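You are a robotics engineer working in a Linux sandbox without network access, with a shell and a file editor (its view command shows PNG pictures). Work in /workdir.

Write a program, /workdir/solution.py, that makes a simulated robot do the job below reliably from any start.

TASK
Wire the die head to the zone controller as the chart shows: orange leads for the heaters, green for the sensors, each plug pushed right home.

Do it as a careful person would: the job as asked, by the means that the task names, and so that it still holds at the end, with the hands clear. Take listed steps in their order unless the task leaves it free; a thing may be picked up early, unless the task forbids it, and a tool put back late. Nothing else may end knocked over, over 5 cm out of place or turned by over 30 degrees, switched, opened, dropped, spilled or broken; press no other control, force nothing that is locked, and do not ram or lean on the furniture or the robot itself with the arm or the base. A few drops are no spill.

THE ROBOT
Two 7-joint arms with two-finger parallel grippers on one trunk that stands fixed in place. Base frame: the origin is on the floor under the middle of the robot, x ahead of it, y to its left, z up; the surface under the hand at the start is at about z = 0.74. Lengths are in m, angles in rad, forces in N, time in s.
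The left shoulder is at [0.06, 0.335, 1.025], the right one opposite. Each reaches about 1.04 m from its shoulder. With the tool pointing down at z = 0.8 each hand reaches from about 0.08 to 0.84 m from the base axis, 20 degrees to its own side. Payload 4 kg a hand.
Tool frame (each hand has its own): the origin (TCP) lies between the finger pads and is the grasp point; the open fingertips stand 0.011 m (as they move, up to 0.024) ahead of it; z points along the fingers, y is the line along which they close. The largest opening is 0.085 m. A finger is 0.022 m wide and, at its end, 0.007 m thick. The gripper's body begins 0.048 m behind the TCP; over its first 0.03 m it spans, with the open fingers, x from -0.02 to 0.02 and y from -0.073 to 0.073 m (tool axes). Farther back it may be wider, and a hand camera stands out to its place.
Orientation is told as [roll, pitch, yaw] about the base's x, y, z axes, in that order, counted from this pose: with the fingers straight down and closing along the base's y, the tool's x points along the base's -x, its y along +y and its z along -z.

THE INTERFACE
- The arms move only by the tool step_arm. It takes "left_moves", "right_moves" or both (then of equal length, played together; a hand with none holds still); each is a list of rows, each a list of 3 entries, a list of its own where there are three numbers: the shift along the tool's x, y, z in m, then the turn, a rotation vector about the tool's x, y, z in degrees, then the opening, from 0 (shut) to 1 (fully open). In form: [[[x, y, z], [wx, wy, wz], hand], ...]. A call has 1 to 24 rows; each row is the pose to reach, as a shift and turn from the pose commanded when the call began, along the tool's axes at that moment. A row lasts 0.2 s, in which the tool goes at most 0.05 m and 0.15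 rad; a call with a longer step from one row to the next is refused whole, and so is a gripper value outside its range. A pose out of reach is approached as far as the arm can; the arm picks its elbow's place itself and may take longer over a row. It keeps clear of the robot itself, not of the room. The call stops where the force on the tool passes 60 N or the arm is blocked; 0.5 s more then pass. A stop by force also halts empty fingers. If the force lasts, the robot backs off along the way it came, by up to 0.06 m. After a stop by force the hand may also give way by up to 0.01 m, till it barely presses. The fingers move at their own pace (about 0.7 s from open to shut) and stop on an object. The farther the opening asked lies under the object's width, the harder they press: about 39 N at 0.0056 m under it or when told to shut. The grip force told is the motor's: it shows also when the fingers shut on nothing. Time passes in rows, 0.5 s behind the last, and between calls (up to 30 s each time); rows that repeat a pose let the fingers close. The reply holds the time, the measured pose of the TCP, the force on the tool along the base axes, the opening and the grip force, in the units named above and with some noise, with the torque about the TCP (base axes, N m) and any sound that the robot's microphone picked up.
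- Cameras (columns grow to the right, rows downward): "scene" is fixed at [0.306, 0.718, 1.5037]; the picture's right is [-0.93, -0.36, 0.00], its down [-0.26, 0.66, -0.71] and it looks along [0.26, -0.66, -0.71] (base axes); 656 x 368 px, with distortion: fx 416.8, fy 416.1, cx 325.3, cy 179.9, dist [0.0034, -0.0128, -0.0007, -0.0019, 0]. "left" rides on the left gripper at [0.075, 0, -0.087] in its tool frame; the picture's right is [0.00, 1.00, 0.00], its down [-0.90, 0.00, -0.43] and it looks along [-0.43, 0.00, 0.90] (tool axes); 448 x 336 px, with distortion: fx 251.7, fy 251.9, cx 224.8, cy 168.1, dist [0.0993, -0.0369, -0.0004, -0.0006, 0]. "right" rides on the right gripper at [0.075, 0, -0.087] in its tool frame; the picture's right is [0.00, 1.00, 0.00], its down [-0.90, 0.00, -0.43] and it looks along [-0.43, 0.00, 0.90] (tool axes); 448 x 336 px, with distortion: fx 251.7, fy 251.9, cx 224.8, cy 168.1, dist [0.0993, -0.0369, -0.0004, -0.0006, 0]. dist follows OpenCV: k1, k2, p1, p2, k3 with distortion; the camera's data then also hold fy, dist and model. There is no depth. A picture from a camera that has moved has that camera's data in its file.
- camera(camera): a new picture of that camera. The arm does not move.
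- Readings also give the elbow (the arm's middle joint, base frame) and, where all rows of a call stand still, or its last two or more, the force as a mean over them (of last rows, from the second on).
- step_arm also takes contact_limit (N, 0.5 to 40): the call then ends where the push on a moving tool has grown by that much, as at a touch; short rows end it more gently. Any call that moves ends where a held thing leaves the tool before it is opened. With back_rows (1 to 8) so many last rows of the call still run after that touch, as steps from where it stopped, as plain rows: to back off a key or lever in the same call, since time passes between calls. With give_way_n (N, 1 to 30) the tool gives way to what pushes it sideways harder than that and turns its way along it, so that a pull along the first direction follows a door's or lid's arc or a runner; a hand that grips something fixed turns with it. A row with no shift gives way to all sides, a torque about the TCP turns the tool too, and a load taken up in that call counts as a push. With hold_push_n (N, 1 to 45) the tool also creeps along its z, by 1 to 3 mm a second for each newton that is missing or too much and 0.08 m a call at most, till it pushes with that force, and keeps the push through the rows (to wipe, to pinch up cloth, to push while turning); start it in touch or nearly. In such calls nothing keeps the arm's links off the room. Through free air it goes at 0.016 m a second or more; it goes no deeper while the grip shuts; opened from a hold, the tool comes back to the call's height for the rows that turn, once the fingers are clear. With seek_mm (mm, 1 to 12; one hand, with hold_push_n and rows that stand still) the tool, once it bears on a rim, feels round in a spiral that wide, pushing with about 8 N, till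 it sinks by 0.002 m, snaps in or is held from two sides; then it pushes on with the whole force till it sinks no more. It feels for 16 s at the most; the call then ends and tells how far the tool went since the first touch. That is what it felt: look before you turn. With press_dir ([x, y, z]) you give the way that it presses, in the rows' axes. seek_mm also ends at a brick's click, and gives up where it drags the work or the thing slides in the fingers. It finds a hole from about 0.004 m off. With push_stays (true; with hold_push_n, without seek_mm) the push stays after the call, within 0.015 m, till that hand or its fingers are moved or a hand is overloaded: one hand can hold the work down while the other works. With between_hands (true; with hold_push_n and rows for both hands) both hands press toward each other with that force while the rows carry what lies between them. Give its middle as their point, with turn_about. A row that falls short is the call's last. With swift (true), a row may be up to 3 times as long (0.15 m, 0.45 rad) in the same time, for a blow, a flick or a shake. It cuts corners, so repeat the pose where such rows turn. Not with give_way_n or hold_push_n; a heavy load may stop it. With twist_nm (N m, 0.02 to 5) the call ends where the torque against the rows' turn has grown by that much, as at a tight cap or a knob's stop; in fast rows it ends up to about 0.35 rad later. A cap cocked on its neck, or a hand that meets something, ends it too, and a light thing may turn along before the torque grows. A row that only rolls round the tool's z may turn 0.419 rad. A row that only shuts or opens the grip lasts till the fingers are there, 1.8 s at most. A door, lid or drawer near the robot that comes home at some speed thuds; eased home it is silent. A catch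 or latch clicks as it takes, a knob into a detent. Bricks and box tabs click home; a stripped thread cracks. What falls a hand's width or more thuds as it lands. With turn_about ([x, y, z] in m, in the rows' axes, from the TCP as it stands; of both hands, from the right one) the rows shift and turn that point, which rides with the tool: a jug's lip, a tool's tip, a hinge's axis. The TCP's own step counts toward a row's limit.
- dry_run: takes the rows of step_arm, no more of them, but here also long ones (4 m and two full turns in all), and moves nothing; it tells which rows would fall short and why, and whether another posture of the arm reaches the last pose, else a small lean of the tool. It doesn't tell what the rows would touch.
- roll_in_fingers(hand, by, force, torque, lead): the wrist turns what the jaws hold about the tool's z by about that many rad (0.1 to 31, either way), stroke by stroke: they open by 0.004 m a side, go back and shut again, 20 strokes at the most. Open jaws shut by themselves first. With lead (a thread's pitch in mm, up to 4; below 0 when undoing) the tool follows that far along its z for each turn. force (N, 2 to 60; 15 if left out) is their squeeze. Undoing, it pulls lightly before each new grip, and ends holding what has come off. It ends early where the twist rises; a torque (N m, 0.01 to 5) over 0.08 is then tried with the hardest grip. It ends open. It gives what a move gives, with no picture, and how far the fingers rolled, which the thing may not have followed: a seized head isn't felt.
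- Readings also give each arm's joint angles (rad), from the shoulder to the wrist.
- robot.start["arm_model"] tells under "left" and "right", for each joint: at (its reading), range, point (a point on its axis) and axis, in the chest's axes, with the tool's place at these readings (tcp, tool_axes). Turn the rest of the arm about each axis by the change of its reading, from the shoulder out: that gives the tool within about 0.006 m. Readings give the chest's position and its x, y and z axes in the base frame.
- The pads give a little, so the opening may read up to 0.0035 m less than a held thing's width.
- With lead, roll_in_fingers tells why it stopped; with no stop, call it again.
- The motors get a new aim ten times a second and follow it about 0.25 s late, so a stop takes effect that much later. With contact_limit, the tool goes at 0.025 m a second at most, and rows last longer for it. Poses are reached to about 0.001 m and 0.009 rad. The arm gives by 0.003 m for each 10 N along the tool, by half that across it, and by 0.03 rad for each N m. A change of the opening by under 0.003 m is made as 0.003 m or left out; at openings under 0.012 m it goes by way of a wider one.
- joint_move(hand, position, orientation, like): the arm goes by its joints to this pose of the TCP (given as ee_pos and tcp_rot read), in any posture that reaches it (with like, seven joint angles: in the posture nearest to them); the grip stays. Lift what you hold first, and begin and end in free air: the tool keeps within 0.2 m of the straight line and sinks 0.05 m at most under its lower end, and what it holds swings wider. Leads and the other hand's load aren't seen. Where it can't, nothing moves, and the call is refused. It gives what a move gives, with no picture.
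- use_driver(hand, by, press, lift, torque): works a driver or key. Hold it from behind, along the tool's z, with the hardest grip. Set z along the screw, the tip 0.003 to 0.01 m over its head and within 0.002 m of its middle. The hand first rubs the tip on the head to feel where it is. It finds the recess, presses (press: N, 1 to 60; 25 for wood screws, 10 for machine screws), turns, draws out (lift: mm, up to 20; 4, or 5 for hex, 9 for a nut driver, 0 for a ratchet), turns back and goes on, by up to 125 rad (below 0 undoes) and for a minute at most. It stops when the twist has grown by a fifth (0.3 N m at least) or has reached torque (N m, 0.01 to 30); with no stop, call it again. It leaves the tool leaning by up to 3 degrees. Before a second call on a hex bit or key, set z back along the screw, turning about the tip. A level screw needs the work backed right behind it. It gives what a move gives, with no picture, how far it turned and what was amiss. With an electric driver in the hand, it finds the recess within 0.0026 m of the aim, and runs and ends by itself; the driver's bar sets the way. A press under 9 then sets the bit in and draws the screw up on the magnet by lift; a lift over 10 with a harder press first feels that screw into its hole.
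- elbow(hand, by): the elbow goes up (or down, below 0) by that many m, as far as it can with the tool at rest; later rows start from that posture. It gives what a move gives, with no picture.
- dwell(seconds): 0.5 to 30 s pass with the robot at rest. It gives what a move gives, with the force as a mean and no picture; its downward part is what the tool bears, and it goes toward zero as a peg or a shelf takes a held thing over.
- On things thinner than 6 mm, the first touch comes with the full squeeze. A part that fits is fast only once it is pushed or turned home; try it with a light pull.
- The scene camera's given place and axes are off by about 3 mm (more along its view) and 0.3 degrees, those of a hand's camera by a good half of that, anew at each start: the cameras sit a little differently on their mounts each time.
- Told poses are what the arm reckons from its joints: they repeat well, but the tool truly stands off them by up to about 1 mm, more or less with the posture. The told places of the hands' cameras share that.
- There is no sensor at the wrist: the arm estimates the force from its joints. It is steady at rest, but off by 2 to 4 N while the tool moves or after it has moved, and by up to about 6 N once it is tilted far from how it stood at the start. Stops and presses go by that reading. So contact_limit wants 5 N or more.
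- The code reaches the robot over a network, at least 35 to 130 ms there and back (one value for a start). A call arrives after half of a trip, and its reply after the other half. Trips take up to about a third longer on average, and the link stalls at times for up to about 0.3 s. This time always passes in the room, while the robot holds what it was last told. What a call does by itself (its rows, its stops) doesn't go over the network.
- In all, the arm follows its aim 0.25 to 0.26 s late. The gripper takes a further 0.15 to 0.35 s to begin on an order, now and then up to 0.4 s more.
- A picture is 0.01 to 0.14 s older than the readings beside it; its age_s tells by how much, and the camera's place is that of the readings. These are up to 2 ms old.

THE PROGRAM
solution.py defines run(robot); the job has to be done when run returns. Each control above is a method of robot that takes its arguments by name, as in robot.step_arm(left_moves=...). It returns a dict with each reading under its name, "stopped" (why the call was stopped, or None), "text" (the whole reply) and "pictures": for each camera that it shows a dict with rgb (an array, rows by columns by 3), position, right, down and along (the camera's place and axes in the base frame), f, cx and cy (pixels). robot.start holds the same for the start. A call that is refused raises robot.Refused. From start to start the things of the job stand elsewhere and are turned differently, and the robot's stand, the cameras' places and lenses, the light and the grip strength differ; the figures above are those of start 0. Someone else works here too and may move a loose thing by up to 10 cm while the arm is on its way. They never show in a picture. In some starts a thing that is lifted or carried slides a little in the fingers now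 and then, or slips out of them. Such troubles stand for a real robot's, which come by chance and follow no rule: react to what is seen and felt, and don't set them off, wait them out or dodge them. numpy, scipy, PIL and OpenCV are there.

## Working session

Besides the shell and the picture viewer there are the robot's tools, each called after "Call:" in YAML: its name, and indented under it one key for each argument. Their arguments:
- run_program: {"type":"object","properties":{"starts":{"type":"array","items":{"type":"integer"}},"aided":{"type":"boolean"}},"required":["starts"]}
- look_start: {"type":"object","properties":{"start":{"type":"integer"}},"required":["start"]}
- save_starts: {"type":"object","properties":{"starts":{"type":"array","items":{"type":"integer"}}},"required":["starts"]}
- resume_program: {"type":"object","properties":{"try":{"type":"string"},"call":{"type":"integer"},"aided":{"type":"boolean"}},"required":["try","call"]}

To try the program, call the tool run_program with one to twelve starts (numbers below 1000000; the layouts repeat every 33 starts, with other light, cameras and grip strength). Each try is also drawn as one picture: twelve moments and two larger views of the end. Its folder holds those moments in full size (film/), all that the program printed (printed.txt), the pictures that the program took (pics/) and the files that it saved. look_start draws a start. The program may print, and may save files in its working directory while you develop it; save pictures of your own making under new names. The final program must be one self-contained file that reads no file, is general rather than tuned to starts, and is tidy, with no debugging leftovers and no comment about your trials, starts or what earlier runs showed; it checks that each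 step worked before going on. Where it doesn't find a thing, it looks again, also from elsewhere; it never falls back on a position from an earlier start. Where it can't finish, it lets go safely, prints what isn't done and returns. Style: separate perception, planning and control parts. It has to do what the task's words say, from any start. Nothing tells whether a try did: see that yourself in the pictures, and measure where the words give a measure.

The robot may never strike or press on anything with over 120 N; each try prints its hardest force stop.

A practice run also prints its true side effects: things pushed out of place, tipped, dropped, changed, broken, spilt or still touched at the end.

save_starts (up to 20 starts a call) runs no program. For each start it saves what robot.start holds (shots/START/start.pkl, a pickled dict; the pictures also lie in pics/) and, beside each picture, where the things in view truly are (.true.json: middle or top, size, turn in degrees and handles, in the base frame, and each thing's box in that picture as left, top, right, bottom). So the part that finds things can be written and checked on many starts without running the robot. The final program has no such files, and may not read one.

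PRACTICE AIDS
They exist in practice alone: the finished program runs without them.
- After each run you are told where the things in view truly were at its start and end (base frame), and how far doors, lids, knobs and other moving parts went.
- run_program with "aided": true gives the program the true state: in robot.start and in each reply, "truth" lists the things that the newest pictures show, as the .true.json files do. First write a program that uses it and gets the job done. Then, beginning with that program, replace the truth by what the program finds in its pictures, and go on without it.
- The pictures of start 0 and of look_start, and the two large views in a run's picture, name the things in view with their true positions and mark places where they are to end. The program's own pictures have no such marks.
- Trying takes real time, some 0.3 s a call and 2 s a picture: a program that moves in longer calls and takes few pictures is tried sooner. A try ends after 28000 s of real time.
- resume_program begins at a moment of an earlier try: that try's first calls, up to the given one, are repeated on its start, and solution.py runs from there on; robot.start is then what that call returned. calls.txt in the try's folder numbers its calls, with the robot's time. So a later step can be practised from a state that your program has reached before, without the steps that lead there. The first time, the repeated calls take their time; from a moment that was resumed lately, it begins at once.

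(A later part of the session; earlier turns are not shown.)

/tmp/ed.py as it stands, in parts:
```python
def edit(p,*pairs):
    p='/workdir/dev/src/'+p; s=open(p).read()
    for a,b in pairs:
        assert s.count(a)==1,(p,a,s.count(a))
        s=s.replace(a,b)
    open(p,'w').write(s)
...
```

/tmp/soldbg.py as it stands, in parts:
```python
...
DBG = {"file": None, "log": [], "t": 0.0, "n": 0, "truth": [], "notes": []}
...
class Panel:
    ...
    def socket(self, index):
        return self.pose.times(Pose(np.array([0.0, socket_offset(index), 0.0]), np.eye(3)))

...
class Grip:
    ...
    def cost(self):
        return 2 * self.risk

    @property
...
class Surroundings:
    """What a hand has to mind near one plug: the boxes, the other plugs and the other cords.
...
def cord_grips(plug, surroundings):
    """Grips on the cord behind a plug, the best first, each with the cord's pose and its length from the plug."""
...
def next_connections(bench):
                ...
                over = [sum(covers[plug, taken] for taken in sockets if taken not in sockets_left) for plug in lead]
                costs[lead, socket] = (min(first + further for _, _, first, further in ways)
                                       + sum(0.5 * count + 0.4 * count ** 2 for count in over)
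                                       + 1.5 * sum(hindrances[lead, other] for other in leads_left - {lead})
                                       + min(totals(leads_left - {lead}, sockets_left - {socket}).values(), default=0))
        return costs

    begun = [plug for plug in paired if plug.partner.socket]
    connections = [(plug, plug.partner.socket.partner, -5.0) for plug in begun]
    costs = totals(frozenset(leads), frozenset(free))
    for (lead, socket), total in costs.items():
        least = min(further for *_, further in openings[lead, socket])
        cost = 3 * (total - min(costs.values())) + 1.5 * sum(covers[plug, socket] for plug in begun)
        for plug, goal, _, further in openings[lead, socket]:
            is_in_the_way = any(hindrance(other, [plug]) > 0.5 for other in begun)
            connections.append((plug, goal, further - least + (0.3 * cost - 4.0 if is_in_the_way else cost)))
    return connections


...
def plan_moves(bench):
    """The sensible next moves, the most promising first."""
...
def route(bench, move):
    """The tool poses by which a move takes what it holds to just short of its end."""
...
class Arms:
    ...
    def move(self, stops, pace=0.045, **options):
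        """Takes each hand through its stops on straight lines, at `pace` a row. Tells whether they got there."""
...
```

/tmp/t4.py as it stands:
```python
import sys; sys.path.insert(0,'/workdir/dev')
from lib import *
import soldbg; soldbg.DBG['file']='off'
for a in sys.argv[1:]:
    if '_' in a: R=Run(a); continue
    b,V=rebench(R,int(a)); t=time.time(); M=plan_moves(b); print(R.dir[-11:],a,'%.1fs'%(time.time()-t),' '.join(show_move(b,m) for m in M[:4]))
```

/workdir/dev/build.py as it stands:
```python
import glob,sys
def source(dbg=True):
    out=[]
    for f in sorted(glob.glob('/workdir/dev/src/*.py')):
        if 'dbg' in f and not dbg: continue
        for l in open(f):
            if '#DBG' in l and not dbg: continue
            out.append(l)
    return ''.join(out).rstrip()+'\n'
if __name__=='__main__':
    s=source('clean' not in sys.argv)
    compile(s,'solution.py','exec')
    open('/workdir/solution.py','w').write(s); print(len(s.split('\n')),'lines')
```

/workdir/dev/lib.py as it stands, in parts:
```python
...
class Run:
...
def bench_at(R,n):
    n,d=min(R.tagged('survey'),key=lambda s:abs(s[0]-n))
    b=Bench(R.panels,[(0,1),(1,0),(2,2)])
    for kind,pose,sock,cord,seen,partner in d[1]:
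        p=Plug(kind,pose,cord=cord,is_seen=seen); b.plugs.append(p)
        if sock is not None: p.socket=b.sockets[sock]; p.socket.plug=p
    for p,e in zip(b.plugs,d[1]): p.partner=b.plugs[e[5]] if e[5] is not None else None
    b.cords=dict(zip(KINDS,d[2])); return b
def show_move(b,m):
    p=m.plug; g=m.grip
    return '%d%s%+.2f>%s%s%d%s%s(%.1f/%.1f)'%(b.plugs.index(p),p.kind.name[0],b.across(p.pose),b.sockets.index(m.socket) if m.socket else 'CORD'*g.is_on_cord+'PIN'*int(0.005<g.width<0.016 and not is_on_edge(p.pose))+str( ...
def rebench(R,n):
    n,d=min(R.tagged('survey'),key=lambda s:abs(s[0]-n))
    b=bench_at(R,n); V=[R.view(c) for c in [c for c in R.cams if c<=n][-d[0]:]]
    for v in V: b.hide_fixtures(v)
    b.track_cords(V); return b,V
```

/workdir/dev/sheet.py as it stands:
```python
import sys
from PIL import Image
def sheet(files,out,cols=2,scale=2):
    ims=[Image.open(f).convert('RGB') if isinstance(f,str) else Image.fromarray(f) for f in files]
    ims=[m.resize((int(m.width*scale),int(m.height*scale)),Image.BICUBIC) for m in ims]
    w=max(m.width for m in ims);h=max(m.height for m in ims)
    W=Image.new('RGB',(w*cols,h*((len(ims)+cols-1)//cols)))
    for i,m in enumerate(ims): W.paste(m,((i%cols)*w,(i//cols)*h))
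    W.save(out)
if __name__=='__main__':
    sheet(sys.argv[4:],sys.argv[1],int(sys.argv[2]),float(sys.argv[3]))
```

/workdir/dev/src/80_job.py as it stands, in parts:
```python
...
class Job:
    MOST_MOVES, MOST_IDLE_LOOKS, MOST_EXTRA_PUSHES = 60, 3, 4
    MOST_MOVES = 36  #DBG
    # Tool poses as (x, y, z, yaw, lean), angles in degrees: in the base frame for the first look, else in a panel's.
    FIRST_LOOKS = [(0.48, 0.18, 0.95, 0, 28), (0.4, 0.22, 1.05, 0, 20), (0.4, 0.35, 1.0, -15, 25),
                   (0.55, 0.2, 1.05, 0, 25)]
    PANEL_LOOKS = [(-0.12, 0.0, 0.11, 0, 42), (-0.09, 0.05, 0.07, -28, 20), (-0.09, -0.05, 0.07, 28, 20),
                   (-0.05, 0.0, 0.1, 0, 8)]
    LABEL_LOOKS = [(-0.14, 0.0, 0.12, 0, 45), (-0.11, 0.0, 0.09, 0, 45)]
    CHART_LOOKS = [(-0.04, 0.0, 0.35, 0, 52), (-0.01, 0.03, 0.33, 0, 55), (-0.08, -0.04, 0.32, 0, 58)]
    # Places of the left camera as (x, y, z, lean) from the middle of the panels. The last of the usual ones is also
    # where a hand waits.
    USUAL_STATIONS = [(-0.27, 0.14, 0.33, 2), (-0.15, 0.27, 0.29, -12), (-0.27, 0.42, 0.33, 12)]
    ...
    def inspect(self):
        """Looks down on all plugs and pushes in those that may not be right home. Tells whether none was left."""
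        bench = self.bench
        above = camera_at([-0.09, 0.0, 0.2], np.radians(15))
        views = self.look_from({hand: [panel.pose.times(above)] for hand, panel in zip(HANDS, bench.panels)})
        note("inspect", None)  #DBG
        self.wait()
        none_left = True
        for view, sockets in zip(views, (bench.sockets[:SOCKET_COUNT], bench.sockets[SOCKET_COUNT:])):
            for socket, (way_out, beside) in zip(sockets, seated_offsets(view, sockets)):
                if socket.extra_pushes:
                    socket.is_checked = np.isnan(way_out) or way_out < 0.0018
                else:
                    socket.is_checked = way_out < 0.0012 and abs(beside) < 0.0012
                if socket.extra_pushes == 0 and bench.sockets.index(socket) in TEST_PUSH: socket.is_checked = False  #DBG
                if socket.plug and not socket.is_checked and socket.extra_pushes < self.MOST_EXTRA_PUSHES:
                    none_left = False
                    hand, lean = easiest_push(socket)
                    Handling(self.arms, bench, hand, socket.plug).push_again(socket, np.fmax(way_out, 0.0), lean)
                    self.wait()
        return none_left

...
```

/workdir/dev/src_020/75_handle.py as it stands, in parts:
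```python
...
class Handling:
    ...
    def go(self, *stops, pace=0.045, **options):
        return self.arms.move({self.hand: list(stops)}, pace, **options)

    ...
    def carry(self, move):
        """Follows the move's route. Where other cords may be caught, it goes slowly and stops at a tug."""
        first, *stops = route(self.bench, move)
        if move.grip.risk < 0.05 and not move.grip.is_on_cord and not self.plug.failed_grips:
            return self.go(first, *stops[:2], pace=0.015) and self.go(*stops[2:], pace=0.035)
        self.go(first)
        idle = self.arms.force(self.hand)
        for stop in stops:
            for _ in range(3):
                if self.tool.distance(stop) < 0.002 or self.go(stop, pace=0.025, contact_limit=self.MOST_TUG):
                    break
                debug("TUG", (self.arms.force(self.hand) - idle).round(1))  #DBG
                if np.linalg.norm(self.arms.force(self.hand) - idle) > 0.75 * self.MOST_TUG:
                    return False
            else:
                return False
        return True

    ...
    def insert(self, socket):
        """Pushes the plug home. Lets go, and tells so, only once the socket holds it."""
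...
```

View /workdir/v/a.png

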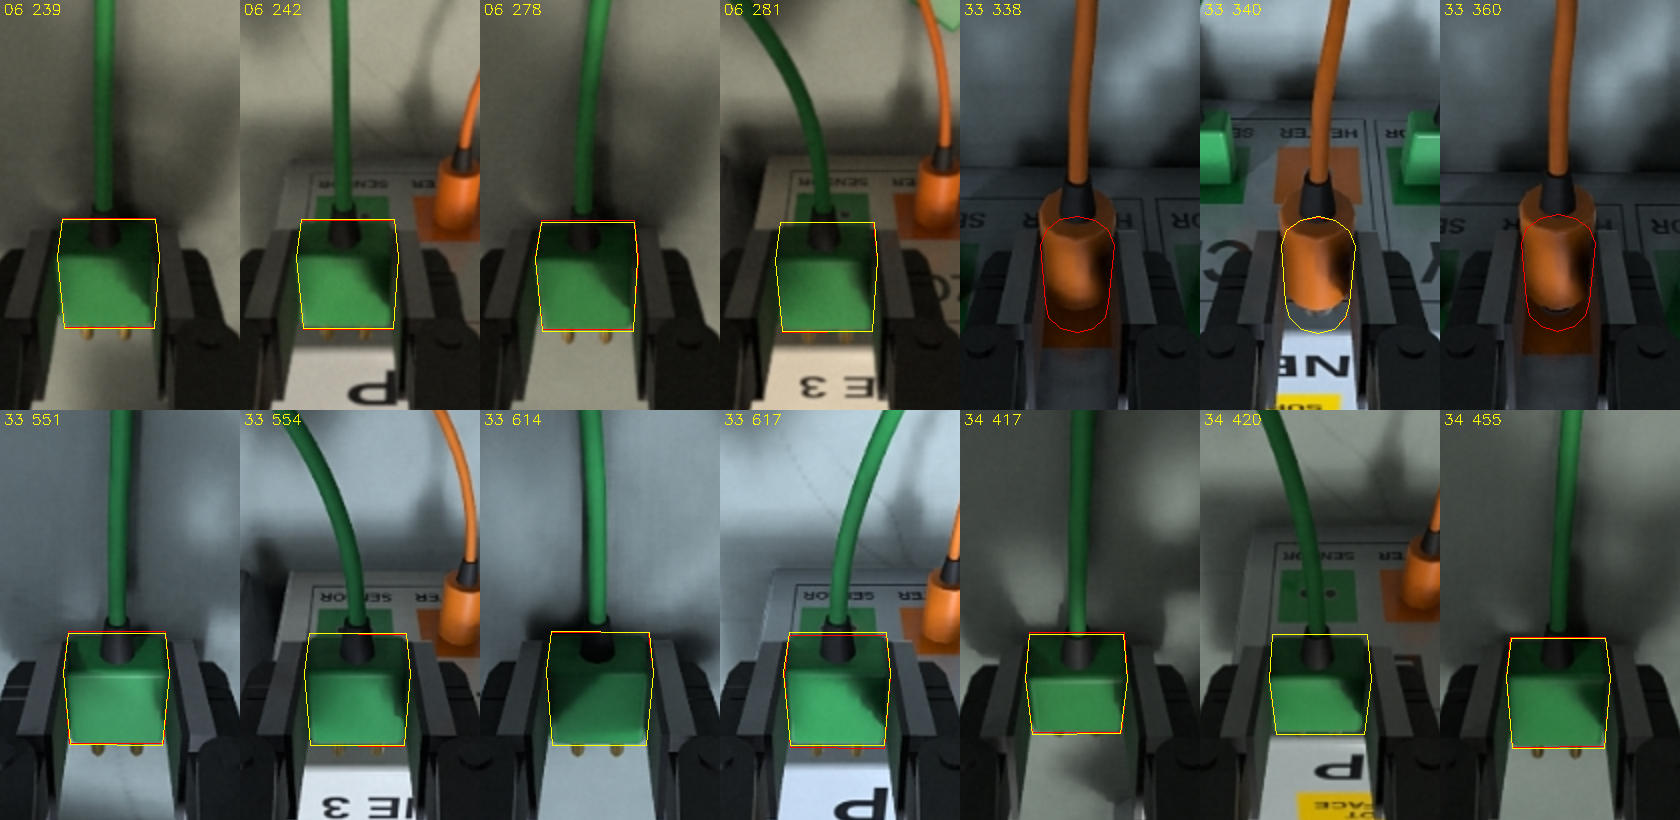

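```bash
cd /workdir; cp dev/src_020/30_plugs.py dev/src/30_plugs.py; python3 - <<'EOF'
import sys; sys.path.insert(0,'/tmp')
from ed import *
edit('75_handle.py',
("""        \"\"\"Follows the move's route. Where other cords may be caught, it goes slowly and stops at a tug.\"\"\"
        first, *stops = route(self.bench, move)
        if move.grip.risk < 0.05 and not move.grip.is_on_cord and not self.plug.failed_grips:
            return self.go(first, *stops[:2], pace=0.015) and self.go(*stops[2:], pace=0.035)
""","""        \"\"\"Follows the move's route slowly, and gives up where a cord that is caught tugs at the hand.\"\"\"
        first, *stops = route(self.bench, move)
"""))
edit('80_job.py',
("""                if socket.extra_pushes:
                    socket.is_checked = np.isnan(way_out) or way_out < 0.0018
                else:
                    socket.is_checked = way_out < 0.0012 and abs(beside) < 0.0012
""","""                if np.isnan(way_out):
                    socket.is_checked = socket.extra_pushes > 0
                else:
                    socket.is_checked = max(way_out, abs(beside)) < self.HOME_TOLERANCES[socket.extra_pushes]
"""),
("""    MOST_MOVES, MOST_IDLE_LOOKS, MOST_EXTRA_PUSHES = 60, 3, 4
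""","""    MOST_MOVES, MOST_IDLE_LOOKS, MOST_EXTRA_PUSHES = 60, 3, 4
    # How far from home a plug may seem to be, by the number of extra pushes that it has had.
    HOME_TOLERANCES = (0.0012, 0.0012, 0.0015, 0.002, 0.002)
"""))
EOF
/tmp/d.sh 020_start41 | grep "== \|FAILED\|TUG\|cord aim\|inspect\|THUMB\|moved" | sed -e 's/heater/H/;s/sensor/S/;s/== plug //;s/ lean / /;s/entry \[0. 0.\] //;s/risk 0.00 //' | cut -c1-130; python3 /tmp/mos.py 020_start41 30,424,452,638,690
```

```text
#30 1 H [-0.073 0.125] 6 -> [-0.288 0.22 ] right 3 CORD cost 2.53
#33 cord aim -0.001
#54 moved 1 [-0.252 0.20] [-0.248 0.22] 7 0.05 
#54 10 S [-0.164 -0.093] 0 -> 7 left 12 cost 0.63
#92 11 S [-0.164 -0.006] 2 -> 3 left 12 cost -4.54
#128 5 H [-0.125 -0.237] -14 -> 10 right 12 cost 0.98
#164 3 H [-0.102 -0.152] -13 -> 4 left 12 cost -4.41
#201 8 S [-0.07 0.258] 9 -> 1 right 12 cost 0.54
#240 moved 1 [-0.24 0.22] [-0.21 0.25] 42 0.05 
#240 9 S [-0.062 0.171] 19 -> [-0.28 0.135] right 3 CORD cost -3.21
#243 cord aim 0.0
#264 moved 9 [-0.17 0.16] [-0.16 0.14] 21 0.047 
#264 9 S [-0.166 0.147] 21 -> 9 right 12 cost -4.47
#302 THUMB S socket 2 of the die head 5.3 [ 0.4 0.1 -0.3] 0.0108
#326 moved 1 [-0.21 0.26] [-0.07 0.12] 19 0.16 
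#326 4 H [0.038 0.363] 8 -> [-0.12 0.34] left 3 CORD cost 2.05
#329 cord aim 0.0
#350 4 H [-0.031 0.348] 8 -> 2 left 12 cost 0.55
#386 2 H [0.026 0.448] 22 -> 6 left 12 cost -4.44
#424 1 H [-0.07 0.12] 18 -> 0 right 33 risk 1.00 cost 3.40
#437 TUG [-1. -5.1 -3.4]
#442 FAILED
#452 0 H [-0.065 0.04 ] 6 -> [-0.318 0.003] left 3 CORD cost 3.51
#455 cord aim 0.0
#476 0 H [-0.136 0.028] 8 -> [-0.316 -0.006] left 22 entry [-30. 0.] CORD risk 0.15 cost 3.35
#479 cord aim -0.001
#502 moved 0 [-0.24 0.00] [-0.22 -0.01] -14 0.03 
#502 6 S [-0.093 -0.321] -18 -> 11 right 12 cost 0.84
#539 7 S [-0.119 -0.403] -17 -> 5 right 12 cost -4.17
#577 0 H [-0.225 -0.013] -14 -> 8 left 22 cost 0.89
#614 1 H [-0.073 0.137] 8 -> [-0.278 -0.012] left 22 CORD cost -0.92
#617 cord aim 0.0
#638 moved 1 [-0.10 0.05] [-0.11 0.09] 22 0.08 
#638 1 H [-0.119 0.1 ] 22 -> [-0.28 -0.024] left 3 CORD cost -0.36
#641 cord aim 0.0
#662 moved 1 [-0.15 0.027 ] [-0.13 0.05] 31 0.13 
#662 1 H [-0.134 0.051] 31 -> 0 left 12 risk 2.00 cost -0.30
#674 TUG [-3. 2.8 -8. ]
#680 FAILED
#690 1 H [-0.136 0.05 ] 34 -> [-0.325 -0.082] left 22 entry [-15. 0.] CORD risk 0.07 cost 0.38
#693 cord aim -0.001
#716 moved 1 [-0.16 -0.05] [-0.18 0.00] 25 0.09 
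#716 1 H [-0.183 0.009] 25 -> [-0.288 -0.046] left 22 entry [-30. 0.] CORD risk 0.15 cost -1.48
#719 cord aim 0.0
#742 moved 1 [-0.24 -0.02] [-0.24 -0.01] 52 0.024 
#742 1 H [-0.245 -0.013] 52 -> 0 left 12 entry [20. 0.] risk 0.11 cost -3.84
#786 inspect [[-0.5, 0.2, -0.3, 0.7, 0.2, -0.3], [-0.5, 0.2, -0.2, 0.7, 0.2, 0.2]]
#786 inspect [[0.8, 0.3, 0.2, -0.2, 0.4, 0.2], [1.9, 2.1, -0.0, -0.2, 0.1, -0.6]]
#790 THUMB H socket 1 of the die head 0.5 [-0.2 0.1 -0. ] 0.0112
#806 THUMB S socket 1 of the die head 0.0 [-0.3 0.2 0.5] 0.0108
#829 inspect [[-0.3, 0.3, -0.2, 1.1, 0.3, -0.0], [-1.0, -0.1, -0.5, 0.4, -0.0, 0.0]]
#829 inspect [[0.7, 0.3, 0.4, 0.1, 0.4, 0.4], [0.2, 0.3, 0.0, -0.1, 0.0, -0.5]]
```

View /workdir/v/a.png

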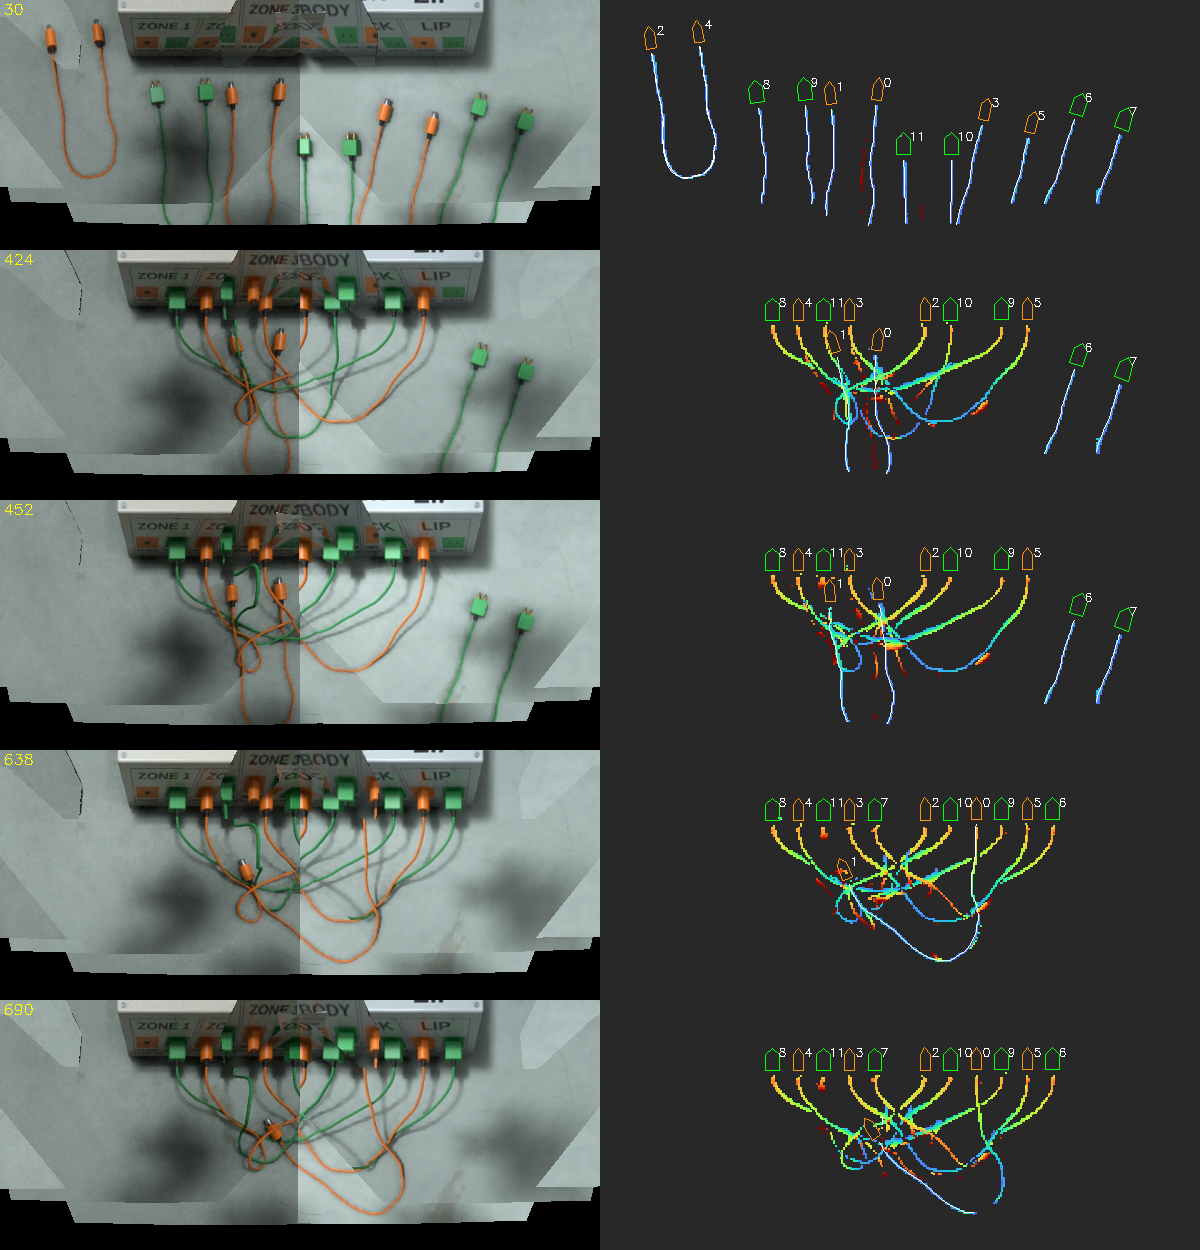

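```bash
cd /workdir; cat > /tmp/st.py <<'EOF'
import re,glob,sys,collections
S=collections.defaultdict(lambda:[0,0,0])
for a in sys.argv[1:]:
  for f in sorted(glob.glob('/workdir/runs/'+a+'/dbg.txt')):
    T=open(f).read().split('== plug')[1:]
    for t in T:
        h=t.split('\n')[0]
        if 'dry' in t.split('\n')[1] if len(t.split('\n'))>1 else 0: continue
        r=float(re.search(r'risk (\S+)',h).group(1)); ty='cord' if 'CORD' in h else 'pin' if 'PIN' in h else 'relay' if '-> [' in h else 'direct'
        e=re.search(r'entry \[(.*?)\]',h).group(1).split(); side='side' if float(e[1]) else 'ahead' if float(e[0]) else ''
        b=0 if r<0.05 else 0.3 if r<0.35 else 0.6 if r<0.9 else 1 if r<1.3 else 2
        k=(ty,b); S[k][0]+=1; S[k][1]+='FAILED' in t; S[k][2]+='TUG' in t or 'EMPTY' in t
for k in sorted(S): print(k,S[k])
EOF
python3 /tmp/st.py '015*' '019*' '020*'; grep -c EMPTY runs/0{15,19,20}*/dbg.txt | grep -v ":0"
```

```text
('cord', 0) [51, 2, 2]
('cord', 0.3) [21, 4, 0]
('cord', 0.6) [10, 8, 4]
('cord', 1) [8, 5, 4]
('cord', 2) [1, 1, 1]
('direct', 0) [366, 4, 0]
('direct', 0.3) [56, 2, 0]
('direct', 0.6) [13, 8, 1]
('direct', 1) [12, 4, 4]
('direct', 2) [18, 15, 8]
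('pin', 0.3) [19, 0, 0]
('pin', 0.6) [3, 0, 0]
('pin', 2) [3, 1, 0]
('relay', 0) [38, 0, 0]
('relay', 0.3) [6, 0, 0]
('relay', 0.6) [1, 1, 0]
('relay', 2) [1, 0, 0]
runs/015_start11/dbg.txt:1
runs/015_start12/dbg.txt:1
runs/015_start16/dbg.txt:2
```

```bash
cd /workdir; cat > /tmp/hard.py <<'EOF'
import sys; sys.path.insert(0,'/workdir/dev')
from lib import *
import soldbg,glob,re; soldbg.DBG['file']='off'
for a in sys.argv[1:]:
  for d in sorted(glob.glob('/workdir/runs/'+a)):
    R=None; seen=set()
    for t in open(d+'/dbg.txt').read().split('\n['):
        if '== plug' not in t: continue
        r=float(re.search(r'risk (\S+)',t).group(1)); n=int(re.search(r'#(\d+)',t).group(1)); idx=t.split('== plug ')[1].split()[0]
        if r<0.4 or idx in seen: continue
        seen.add(idx); R=R or Run(d.split('/')[-1]); b=bench_at(R,n); M=plan_moves(b)
        print(d[-11:],n,'was',idx,'CORD'*('CORD' in t),r,'now',' '.join(show_move(b,m) for m in M[:2]),flush=True)
EOF
python3 - <<'EOF'
import sys; sys.path.insert(0,'/tmp')
from ed import *
edit('60_plan.py',
("""        return 2 * self.risk
""","""        return 2 * self.risk + np.clip(8 * (self.risk - 0.35), 0.0, 1.2)
"""),
("plug.partner.socket.partner, -5.0)","plug.partner.socket.partner, -6.0)"),
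("0.3 * cost - 4.0 if","0.3 * cost - 5.0 if"))
EOF
python3 dev/build.py; (python3 /tmp/hard.py '020*' '019*' > /tmp/p1.txt & python3 /tmp/hard.py '015*' > /tmp/p2.txt; wait); cat /tmp/p1.txt /tmp/p2.txt
```

```text
2002 lines
20_start106 451 was 9  0.94 now 9s-0.12>CORD[-0.29 -0.26]l3e-30,-25(0.3/3.5) 9s-0.12>CORD[-0.29 -0.28]l3e-45,0(0.2/3.5)
020_start33 427 was 3  1.6 now 3h+0.10>CORD[-0.29 -0.14]l3e-30,45(0.4/-2.5) 3h+0.10>CORD[-0.29 -0.14]r3e-30,45(0.4/-2.3)
020_start38 425 was 11  2.0 now 11s+0.03>1l12(2.0/-0.2) 11s+0.03>1l22(2.0/-0.1)
020_start41 424 was 1  1.0 now 6s-0.32>11r12(0.0/4.0) 6s-0.32>5r12(0.0/4.1)
020_start48 451 was 7  0.47 now 7s+0.26>PIN[-0.15  0.21]l0(0.3/-4.0) 7s+0.26>[-0.18  0.22]l33Re-15,0(0.1/-3.5)
019_start36 306 was 0 CORD 0.4 now 0h+0.28>CORD[-0.11  0.06]r22e0,-25(0.2/0.2) 0h+0.28>CORD[-0.11  0.06]l22e0,-25(0.2/0.3)
019_start42 464 was 7  1.88 now 7s-0.02>1l12e-30,-25(1.9/-0.4) 7s-0.02>1l22e0,-25(1.6/-0.4)
019_start42 511 was 11  1.0 now 10s+0.25>3l12(0.0/3.0) 10s+0.25>3r33(0.0/3.3)
019_start44 477 was 6 CORD 0.43 now 6s-0.06>9r12(2.0/-0.3) 6s-0.06>9r22e0,-45(2.0/-0.2)
019_start72 93 was 10  0.9 now 10s+0.05>CORD[-0.3  -0.13]l22e-30,25(0.3/-2.6) 10s+0.05>3l12(0.9/-2.4)
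019_start73 461 was 11 CORD 1.0 now 0h+0.38>CORD[-0.12  0.33]l3(0.0/2.0) 0h+0.38>CORD[-0.14  0.33]l3(0.0/2.0)
/015_start1 162 was 5  0.42 now 5h-0.01>CORD[-0.12  0.03]l3(0.0/-4.0) 5h-0.01>CORD[-0.12  0.03]r3(0.0/-4.0)
015_start10 235 was 10  0.53 now 10s-0.11>CORD[-0.29  0.  ]r3(0.0/-3.0) 10s-0.11>CORD[-0.29  0.  ]l3(0.0/-3.0)
015_start11 411 was 8 CORD 0.56 now 8s+0.17>9r12e0,-45(2.0/-0.3) 8s+0.17>9r22(2.0/-0.2)
015_start12 390 was 9 CORD 0.69 now 9s+0.17>CORD[-0.3   0.17]r3(0.0/-2.6) 9s+0.17>CORD[-0.3   0.17]l3(0.0/-2.5)
015_start12 505 was 3 CORD 0.5 now 3h+0.18>CORD[-0.24  0.1 ]r3e0,45(0.3/-1.7) 3h+0.18>CORD[-0.24  0.1 ]l3e0,45(0.3/-1.7)
015_start16 211 was 6  1.47 now 5h+0.02>10r12(0.0/3.4) 5h+0.02>10r22e20,0(0.2/3.7)
015_start16 238 was 11  2.0 now 6s+0.06>1l12(2.0/5.8) 11s-0.00>9r12(2.0/5.8)
015_start16 570 was 0  0.71 now 5h+0.01>10r12e-60,0(0.3/-3.4) 5h+0.01>10r22e-60,0(0.3/-3.4)
015_start16 972 was 5 CORD 1.0 now 5h+0.01>10l33e-30,45(1.8/-0.1) 5h+0.01>10r33e-30,45(1.8/-0.0)
015_start17 567 was 0 CORD 1.84 now 0h+0.13>CORD[-0.21  0.11]l3(2.0/2.9) 0h+0.13>CORD[-0.21  0.11]r3(2.0/2.9)
015_start39 162 was 10  0.4 now 10s-0.01>PIN[-0.12  0.03]r0e20,0(0.4/-3.7) 10s-0.01>PIN[-0.12  0.03]l0e20,0(0.4/-3.6)
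```

```bash
cd /workdir; python3 - <<'EOF'
import sys; sys.path.insert(0,'/tmp')
from ed import *
edit('60_plan.py',
("""        return 2 * self.risk + np.clip(8 * (self.risk - 0.35), 0.0, 1.2)
""","""        return np.interp(self.risk, (0.0, 0.35, 0.5, 1.2, 2.0, 100.0), (0.0, 0.7, 2.2, 3.6, 6.5, 200.0))
"""),
("plug.partner.socket.partner, -6.0)","plug.partner.socket.partner, -7.5)"),
("0.3 * cost - 5.0 if","0.3 * cost - 6.5 if"))
EOF
python3 dev/build.py; python3 /tmp/t4.py 020_start38 425 019_start42 464 019_start44 477 015_start11 411 015_start16 238 972 015_start17 567; cat /tmp/cm.py | head -30
```

```text
2002 lines
020_start38 425 1.7s 11s+0.03>1l12(2.0/-0.4) 11s+0.03>1l22(2.0/-0.3) 11s+0.03>1r12(2.0/-0.3) 11s+0.03>1r22(2.0/-0.3)
019_start42 464 0.8s 7s-0.02>1l22e0,-25(1.6/-1.3) 7s-0.02>1r33(1.5/-1.3) 7s-0.02>1l12e-30,-25(1.9/-0.8) 7s-0.02>1l33(1.5/-0.4)
019_start44 477 2.6s 6s-0.06>9r12(2.0/-0.5) 6s-0.06>9r22e0,-45(2.0/-0.4) 6s-0.06>9l22e0,-45(2.0/0.2) 6s-0.06>9r33(2.0/0.3)
015_start11 411 1.9s 8s+0.17>CORD[-0.31  0.14]r22(0.9/-1.0) 8s+0.17>9r12e0,-45(2.0/-0.5) 8s+0.17>CORD[-0.3   0.33]l3e-15,0(1.3/-0.4) 8s+0.17>9r22(2.0/-0.4)
015_start16 238 14.9s 5h+0.02>10r12(0.0/5.9) 5h+0.02>10r22e20,0(0.1/6.1) 4h+0.10>4l12e0,-25(0.2/6.2) 5h+0.02>10l22e20,0(0.1/6.2)
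015_start16 972 2.4s 5h+0.01>10l33e-30,45(1.8/-0.6) 5h+0.01>10r33e-30,45(1.8/-0.6) 5h+0.01>CORD[-0.17  0.03]l3(1.0/-0.4) 5h+0.01>CORD[-0.17  0.03]r3(1.0/-0.3)
015_start17 567 2.3s 0h+0.13>CORD[-0.21  0.11]l3(2.0/2.8) 0h+0.13>CORD[-0.21  0.11]r3(2.0/2.8) 0h+0.13>CORD[-0.19  0.14]r22(1.9/2.8) 0h+0.13>CORD[-0.14  0.06]r22(1.8/2.8)
# cm.py RUN n:x,y:r ... recomputed cord map, zoomed
import sys; sys.path.insert(0,'/workdir/dev')
from lib import *
import soldbg; soldbg.DBG['file']='off'
ims=[]
for a in sys.argv[1:]:
    if '_' in a: R=Run(a); continue
    p=a.split(':'); b,V=rebench(R,int(p[0])); x,y=map(float,p[1].split(',')); r=float(p[2]); step=r/170
    c=b.middle.to_base([x,y,0])
    im=mosaic([R.view(k) for k in [k for k in R.cams if k<=min(R.tagged('survey'),key=lambda s:abs(s[0]-int(p[0])))[0]][-len(V):][:6]],c,step,x0=-r,x1=r,yw=r)[:340,:340]
    def px(p): p=np.atleast_2d(p); return np.c_[(r-(p[:,1]-c[1]))/step,(r-(p[:,0]-c[0]))/step]
    ov=np.full_like(im,40)
    for kind,pts in b.cords.items():
        for q,z in sorted(zip(px(pts).astype(int).tolist(),pts[:,2]),key=lambda t:t[1]):
            s=min(1,(z-0.74)/0.04); col=(255,int(100+155*s),int(255*s)) if kind is HEATER else (int(200*s),200,int(255*s))
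            cv2.circle(ov,q,2,col,-1)
    for i,pl in enumerate(b.plugs):
        h=cv2.convexHull(px(pl.pose.to_base(np.r_[plug_body(pl.kind),[[0.026,0,0]]])).astype(np.int32))
        cv2.polylines(ov,[h],True,(255,150,0) if pl.kind is HEATER else (0,255,0),1)
        cv2.putText(ov,str(i),tuple(px(pl.pose.position)[0].astype(int)+(16,-6)),0,.4,(255,255,255))
        if not pl.socket: cv2.polylines(ov,[px(pl.cord).astype(np.int32)],False,(255,0,0) if pl.kind is HEATER else (80,80,255),1)
    im=np.ascontiguousarray(im); cv2.putText(im,R.dir[-11:]+' '+p[0],(3,14),0,.5,(255,255,0)); ims.append(np.hstack([im,ov]))
    M=plan_moves(b); print(R.dir[-11:],p[0],' '.join(show_move(b,m) for m in M[:3]))
if len(ims)%2: ims.append(ims[0]*0)
Image.fromarray(np.vstack([np.hstack(ims[i:i+2]) for i in range(0,len(ims),2)])).save('/workdir/v/a.png')
```

```bash
cd /workdir; python3 /tmp/cm.py 020_start38 425:-0.18,0.03:0.15 019_start42 464:-0.24,0:0.15 019_start44 477:-0.2,-0.06:0.15 020_start41 662:-0.18,0.05:0.15 >/dev/null; cat > /tmp/why.py <<'EOF'
import sys; sys.path.insert(0,'/workdir/dev')
from lib import *
import soldbg; soldbg.DBG['file']='off'
for a in sys.argv[1:]:
    if '_' in a: R=Run(a); continue
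    n,i=map(int,a.split(':')); b,V=rebench(R,n); p=b.plugs[i]; s=p.partner.socket.partner; S=Surroundings(b,p)
    print(R.dir[-11:],n,'trace',len(p.cord),'cord grips',[(round(g.risk,1),round(l,2)) for g,c,l in cord_grips(p,S)[:6]])
    for f in (pulling_moves,relaying_moves): print('  ',' '.join(show_move(b,m) for m in sorted(f(b,p,s,S),key=lambda m:m.cost)[:3]))
EOF
python3 /tmp/why.py 020_start38 425:11 019_start42 464:7 019_start44 477:6 020_start41 662:1
```

```text
020_start38 425 trace 13 cord grips [(np.float64(1.9), np.float64(0.09)), (np.float64(2.0), np.float64(0.04)), (np.float64(2.0), np.float64(0.04)), (np.float64(2.0), np.float64(0.04)), (np.float64(2.0), np.float64(0.04)), (np.float64(2.0), np.float64(0.07))]
   11s+0.03>CORD[-0.17  0.19]r22e-30,-25(1.9/10.0) 11s+0.03>CORD[-0.15  0.2 ]l22e-30,-25(1.9/10.0) 11s+0.03>CORD[-0.21  0.15]l3(2.0/11.1)
   11s+0.03>[-0.12  0.09]r12(2.0/8.7) 11s+0.03>[-0.19 -0.  ]l12(2.0/8.7) 11s+0.03>[-0.19 -0.  ]l22(2.0/8.7)
019_start42 464 trace 3 cord grips []
   
   7s-0.02>[-0.2   0.18]r33(1.5/8.5) 7s-0.02>[-0.19  0.18]r22e0,-25(1.6/8.6) 7s-0.02>[-0.26 -0.06]l22e0,-25(1.6/9.0)
019_start44 477 trace 39 cord grips [(np.float64(1.7), np.float64(0.21)), (np.float64(1.8), np.float64(0.21)), (np.float64(2.0), np.float64(0.04)), (np.float64(2.0), np.float64(0.04)), (np.float64(2.0), np.float64(0.04)), (np.float64(2.0), np.float64(0.04))]
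   6s-0.06>CORD[-0.3  -0.02]l3(2.0/8.8) 6s-0.06>CORD[-0.3  -0.02]r3(2.0/8.8) 6s-0.06>CORD[-0.3   0.11]r3Re0,45(2.0/9.1)
   6s-0.06>[-0.26 -0.09]l12(2.0/7.9) 6s-0.06>[-0.26 -0.03]r12(2.0/8.1) 6s-0.06>PIN[-0.22 -0.09]r0(2.3/8.3)
020_start41 662 trace 28 cord grips [(np.float64(0.1), np.float64(0.16)), (np.float64(0.3), np.float64(0.14)), (np.float64(0.3), np.float64(0.14)), (np.float64(0.2), np.float64(0.19)), (np.float64(0.2), np.float64(0.19)), (np.float64(0.2), np.float64(0.19))]
   1h+0.05>CORD[-0.32 -0.1 ]l22e-15,0(0.1/3.9) 1h+0.05>CORD[-0.29 -0.08]l3e-30,25(0.3/4.1) 1h+0.05>CORD[-0.31 -0.1 ]l3e-30,25(0.3/4.1)
   1h+0.05>PIN[-0.08  0.09]r0(1.9/8.2) 1h+0.05>PIN[-0.08  0.09]l0(1.9/8.2) 1h+0.05>[-0.12  0.09]l12(2.0/8.5)
```

View /workdir/v/a.png

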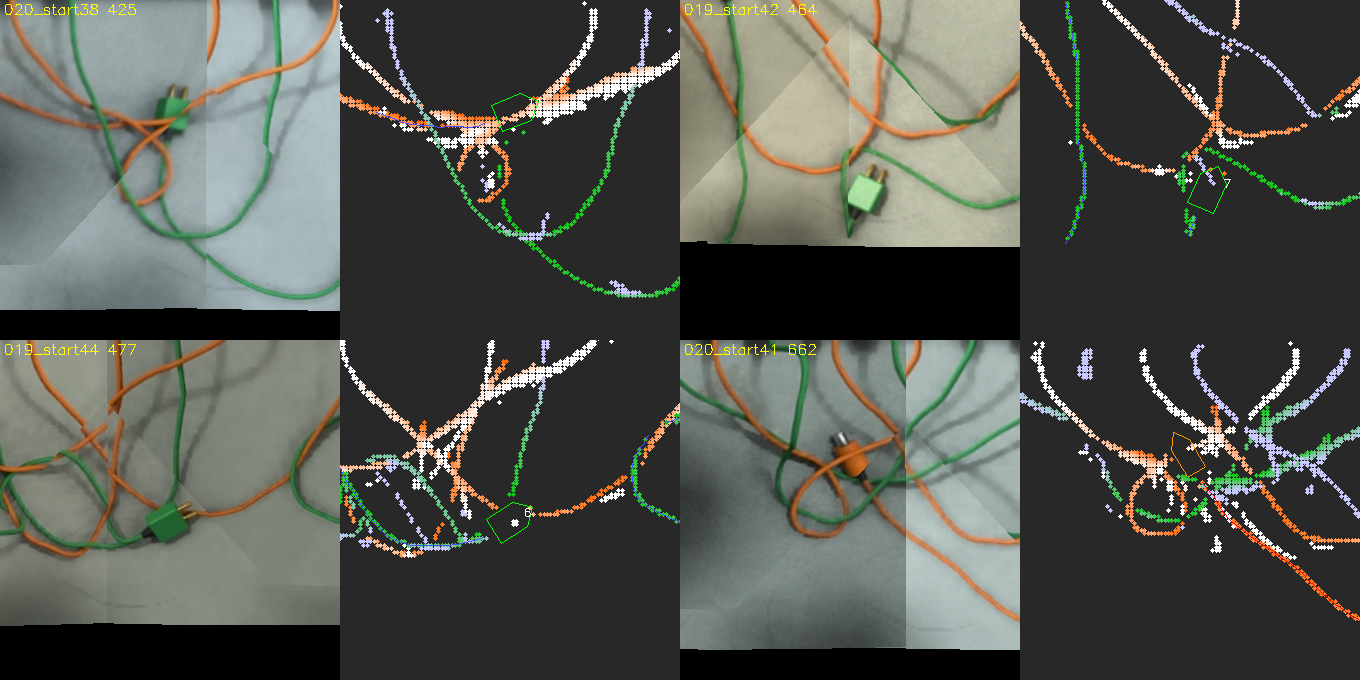

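```bash
cd /workdir; ls; ls dev dev/src; wc -l solution.py; ls /tmp/*.py /tmp/*.sh
```

```text
dev
pics
runs
shots
solution.py
start0
v
dev:
base0.py
build.py
cam0.py
kin0.py
lib.py
sheet.py
src
src_009
src_010
src_011
src_012
src_015
src_015b
src_019
src_020

dev/src:
00_head.py
01_dbg.py
10_view.py
20_panels.py
25_chart.py
30_plugs.py
40_cords.py
50_bench.py
60_plan.py
70_arms.py
75_handle.py
80_job.py
2001 solution.py
/tmp/a.py
/tmp/all0.py
/tmp/arcs.py
/tmp/arcs2.py
/tmp/c.py
/tmp/cal.py
/tmp/cg.py
/tmp/ch.py
/tmp/cm.py
/tmp/cov.py
/tmp/d.sh
/tmp/drag.py
/tmp/drag2.py
/tmp/e.sh
/tmp/e1.py
/tmp/e2.py
/tmp/ed.py
/tmp/exp.py
/tmp/f1.py
/tmp/fin.py
/tmp/flip.py
/tmp/h.py
/tmp/h1.py
/tmp/h2.py
/tmp/hard.py
/tmp/hd.py
/tmp/held.py
/tmp/ins.py
/tmp/insp.py
/tmp/insp2.py
/tmp/insp3.py
/tmp/k.py
/tmp/m4.py
/tmp/mos.py
/tmp/off.py
/tmp/ord.py
/tmp/ord2.py
/tmp/p.py
/tmp/p1.py
/tmp/p2.py
/tmp/p3.py
/tmp/p4.py
/tmp/p5.py
/tmp/p6.py
/tmp/p7.py
/tmp/prep.py
/tmp/q.py
/tmp/reg.py
/tmp/res.py
/tmp/risk.py
/tmp/s1.py
/tmp/s2.py
/tmp/sn.py
/tmp/soldbg.py
/tmp/st.py
/tmp/sweep.py
/tmp/t1.py
/tmp/t2.py
/tmp/t3.py
/tmp/t4.py
/tmp/tr.py
/tmp/tug.py
/tmp/why.py
/tmp/x1.py
/tmp/z.py
```

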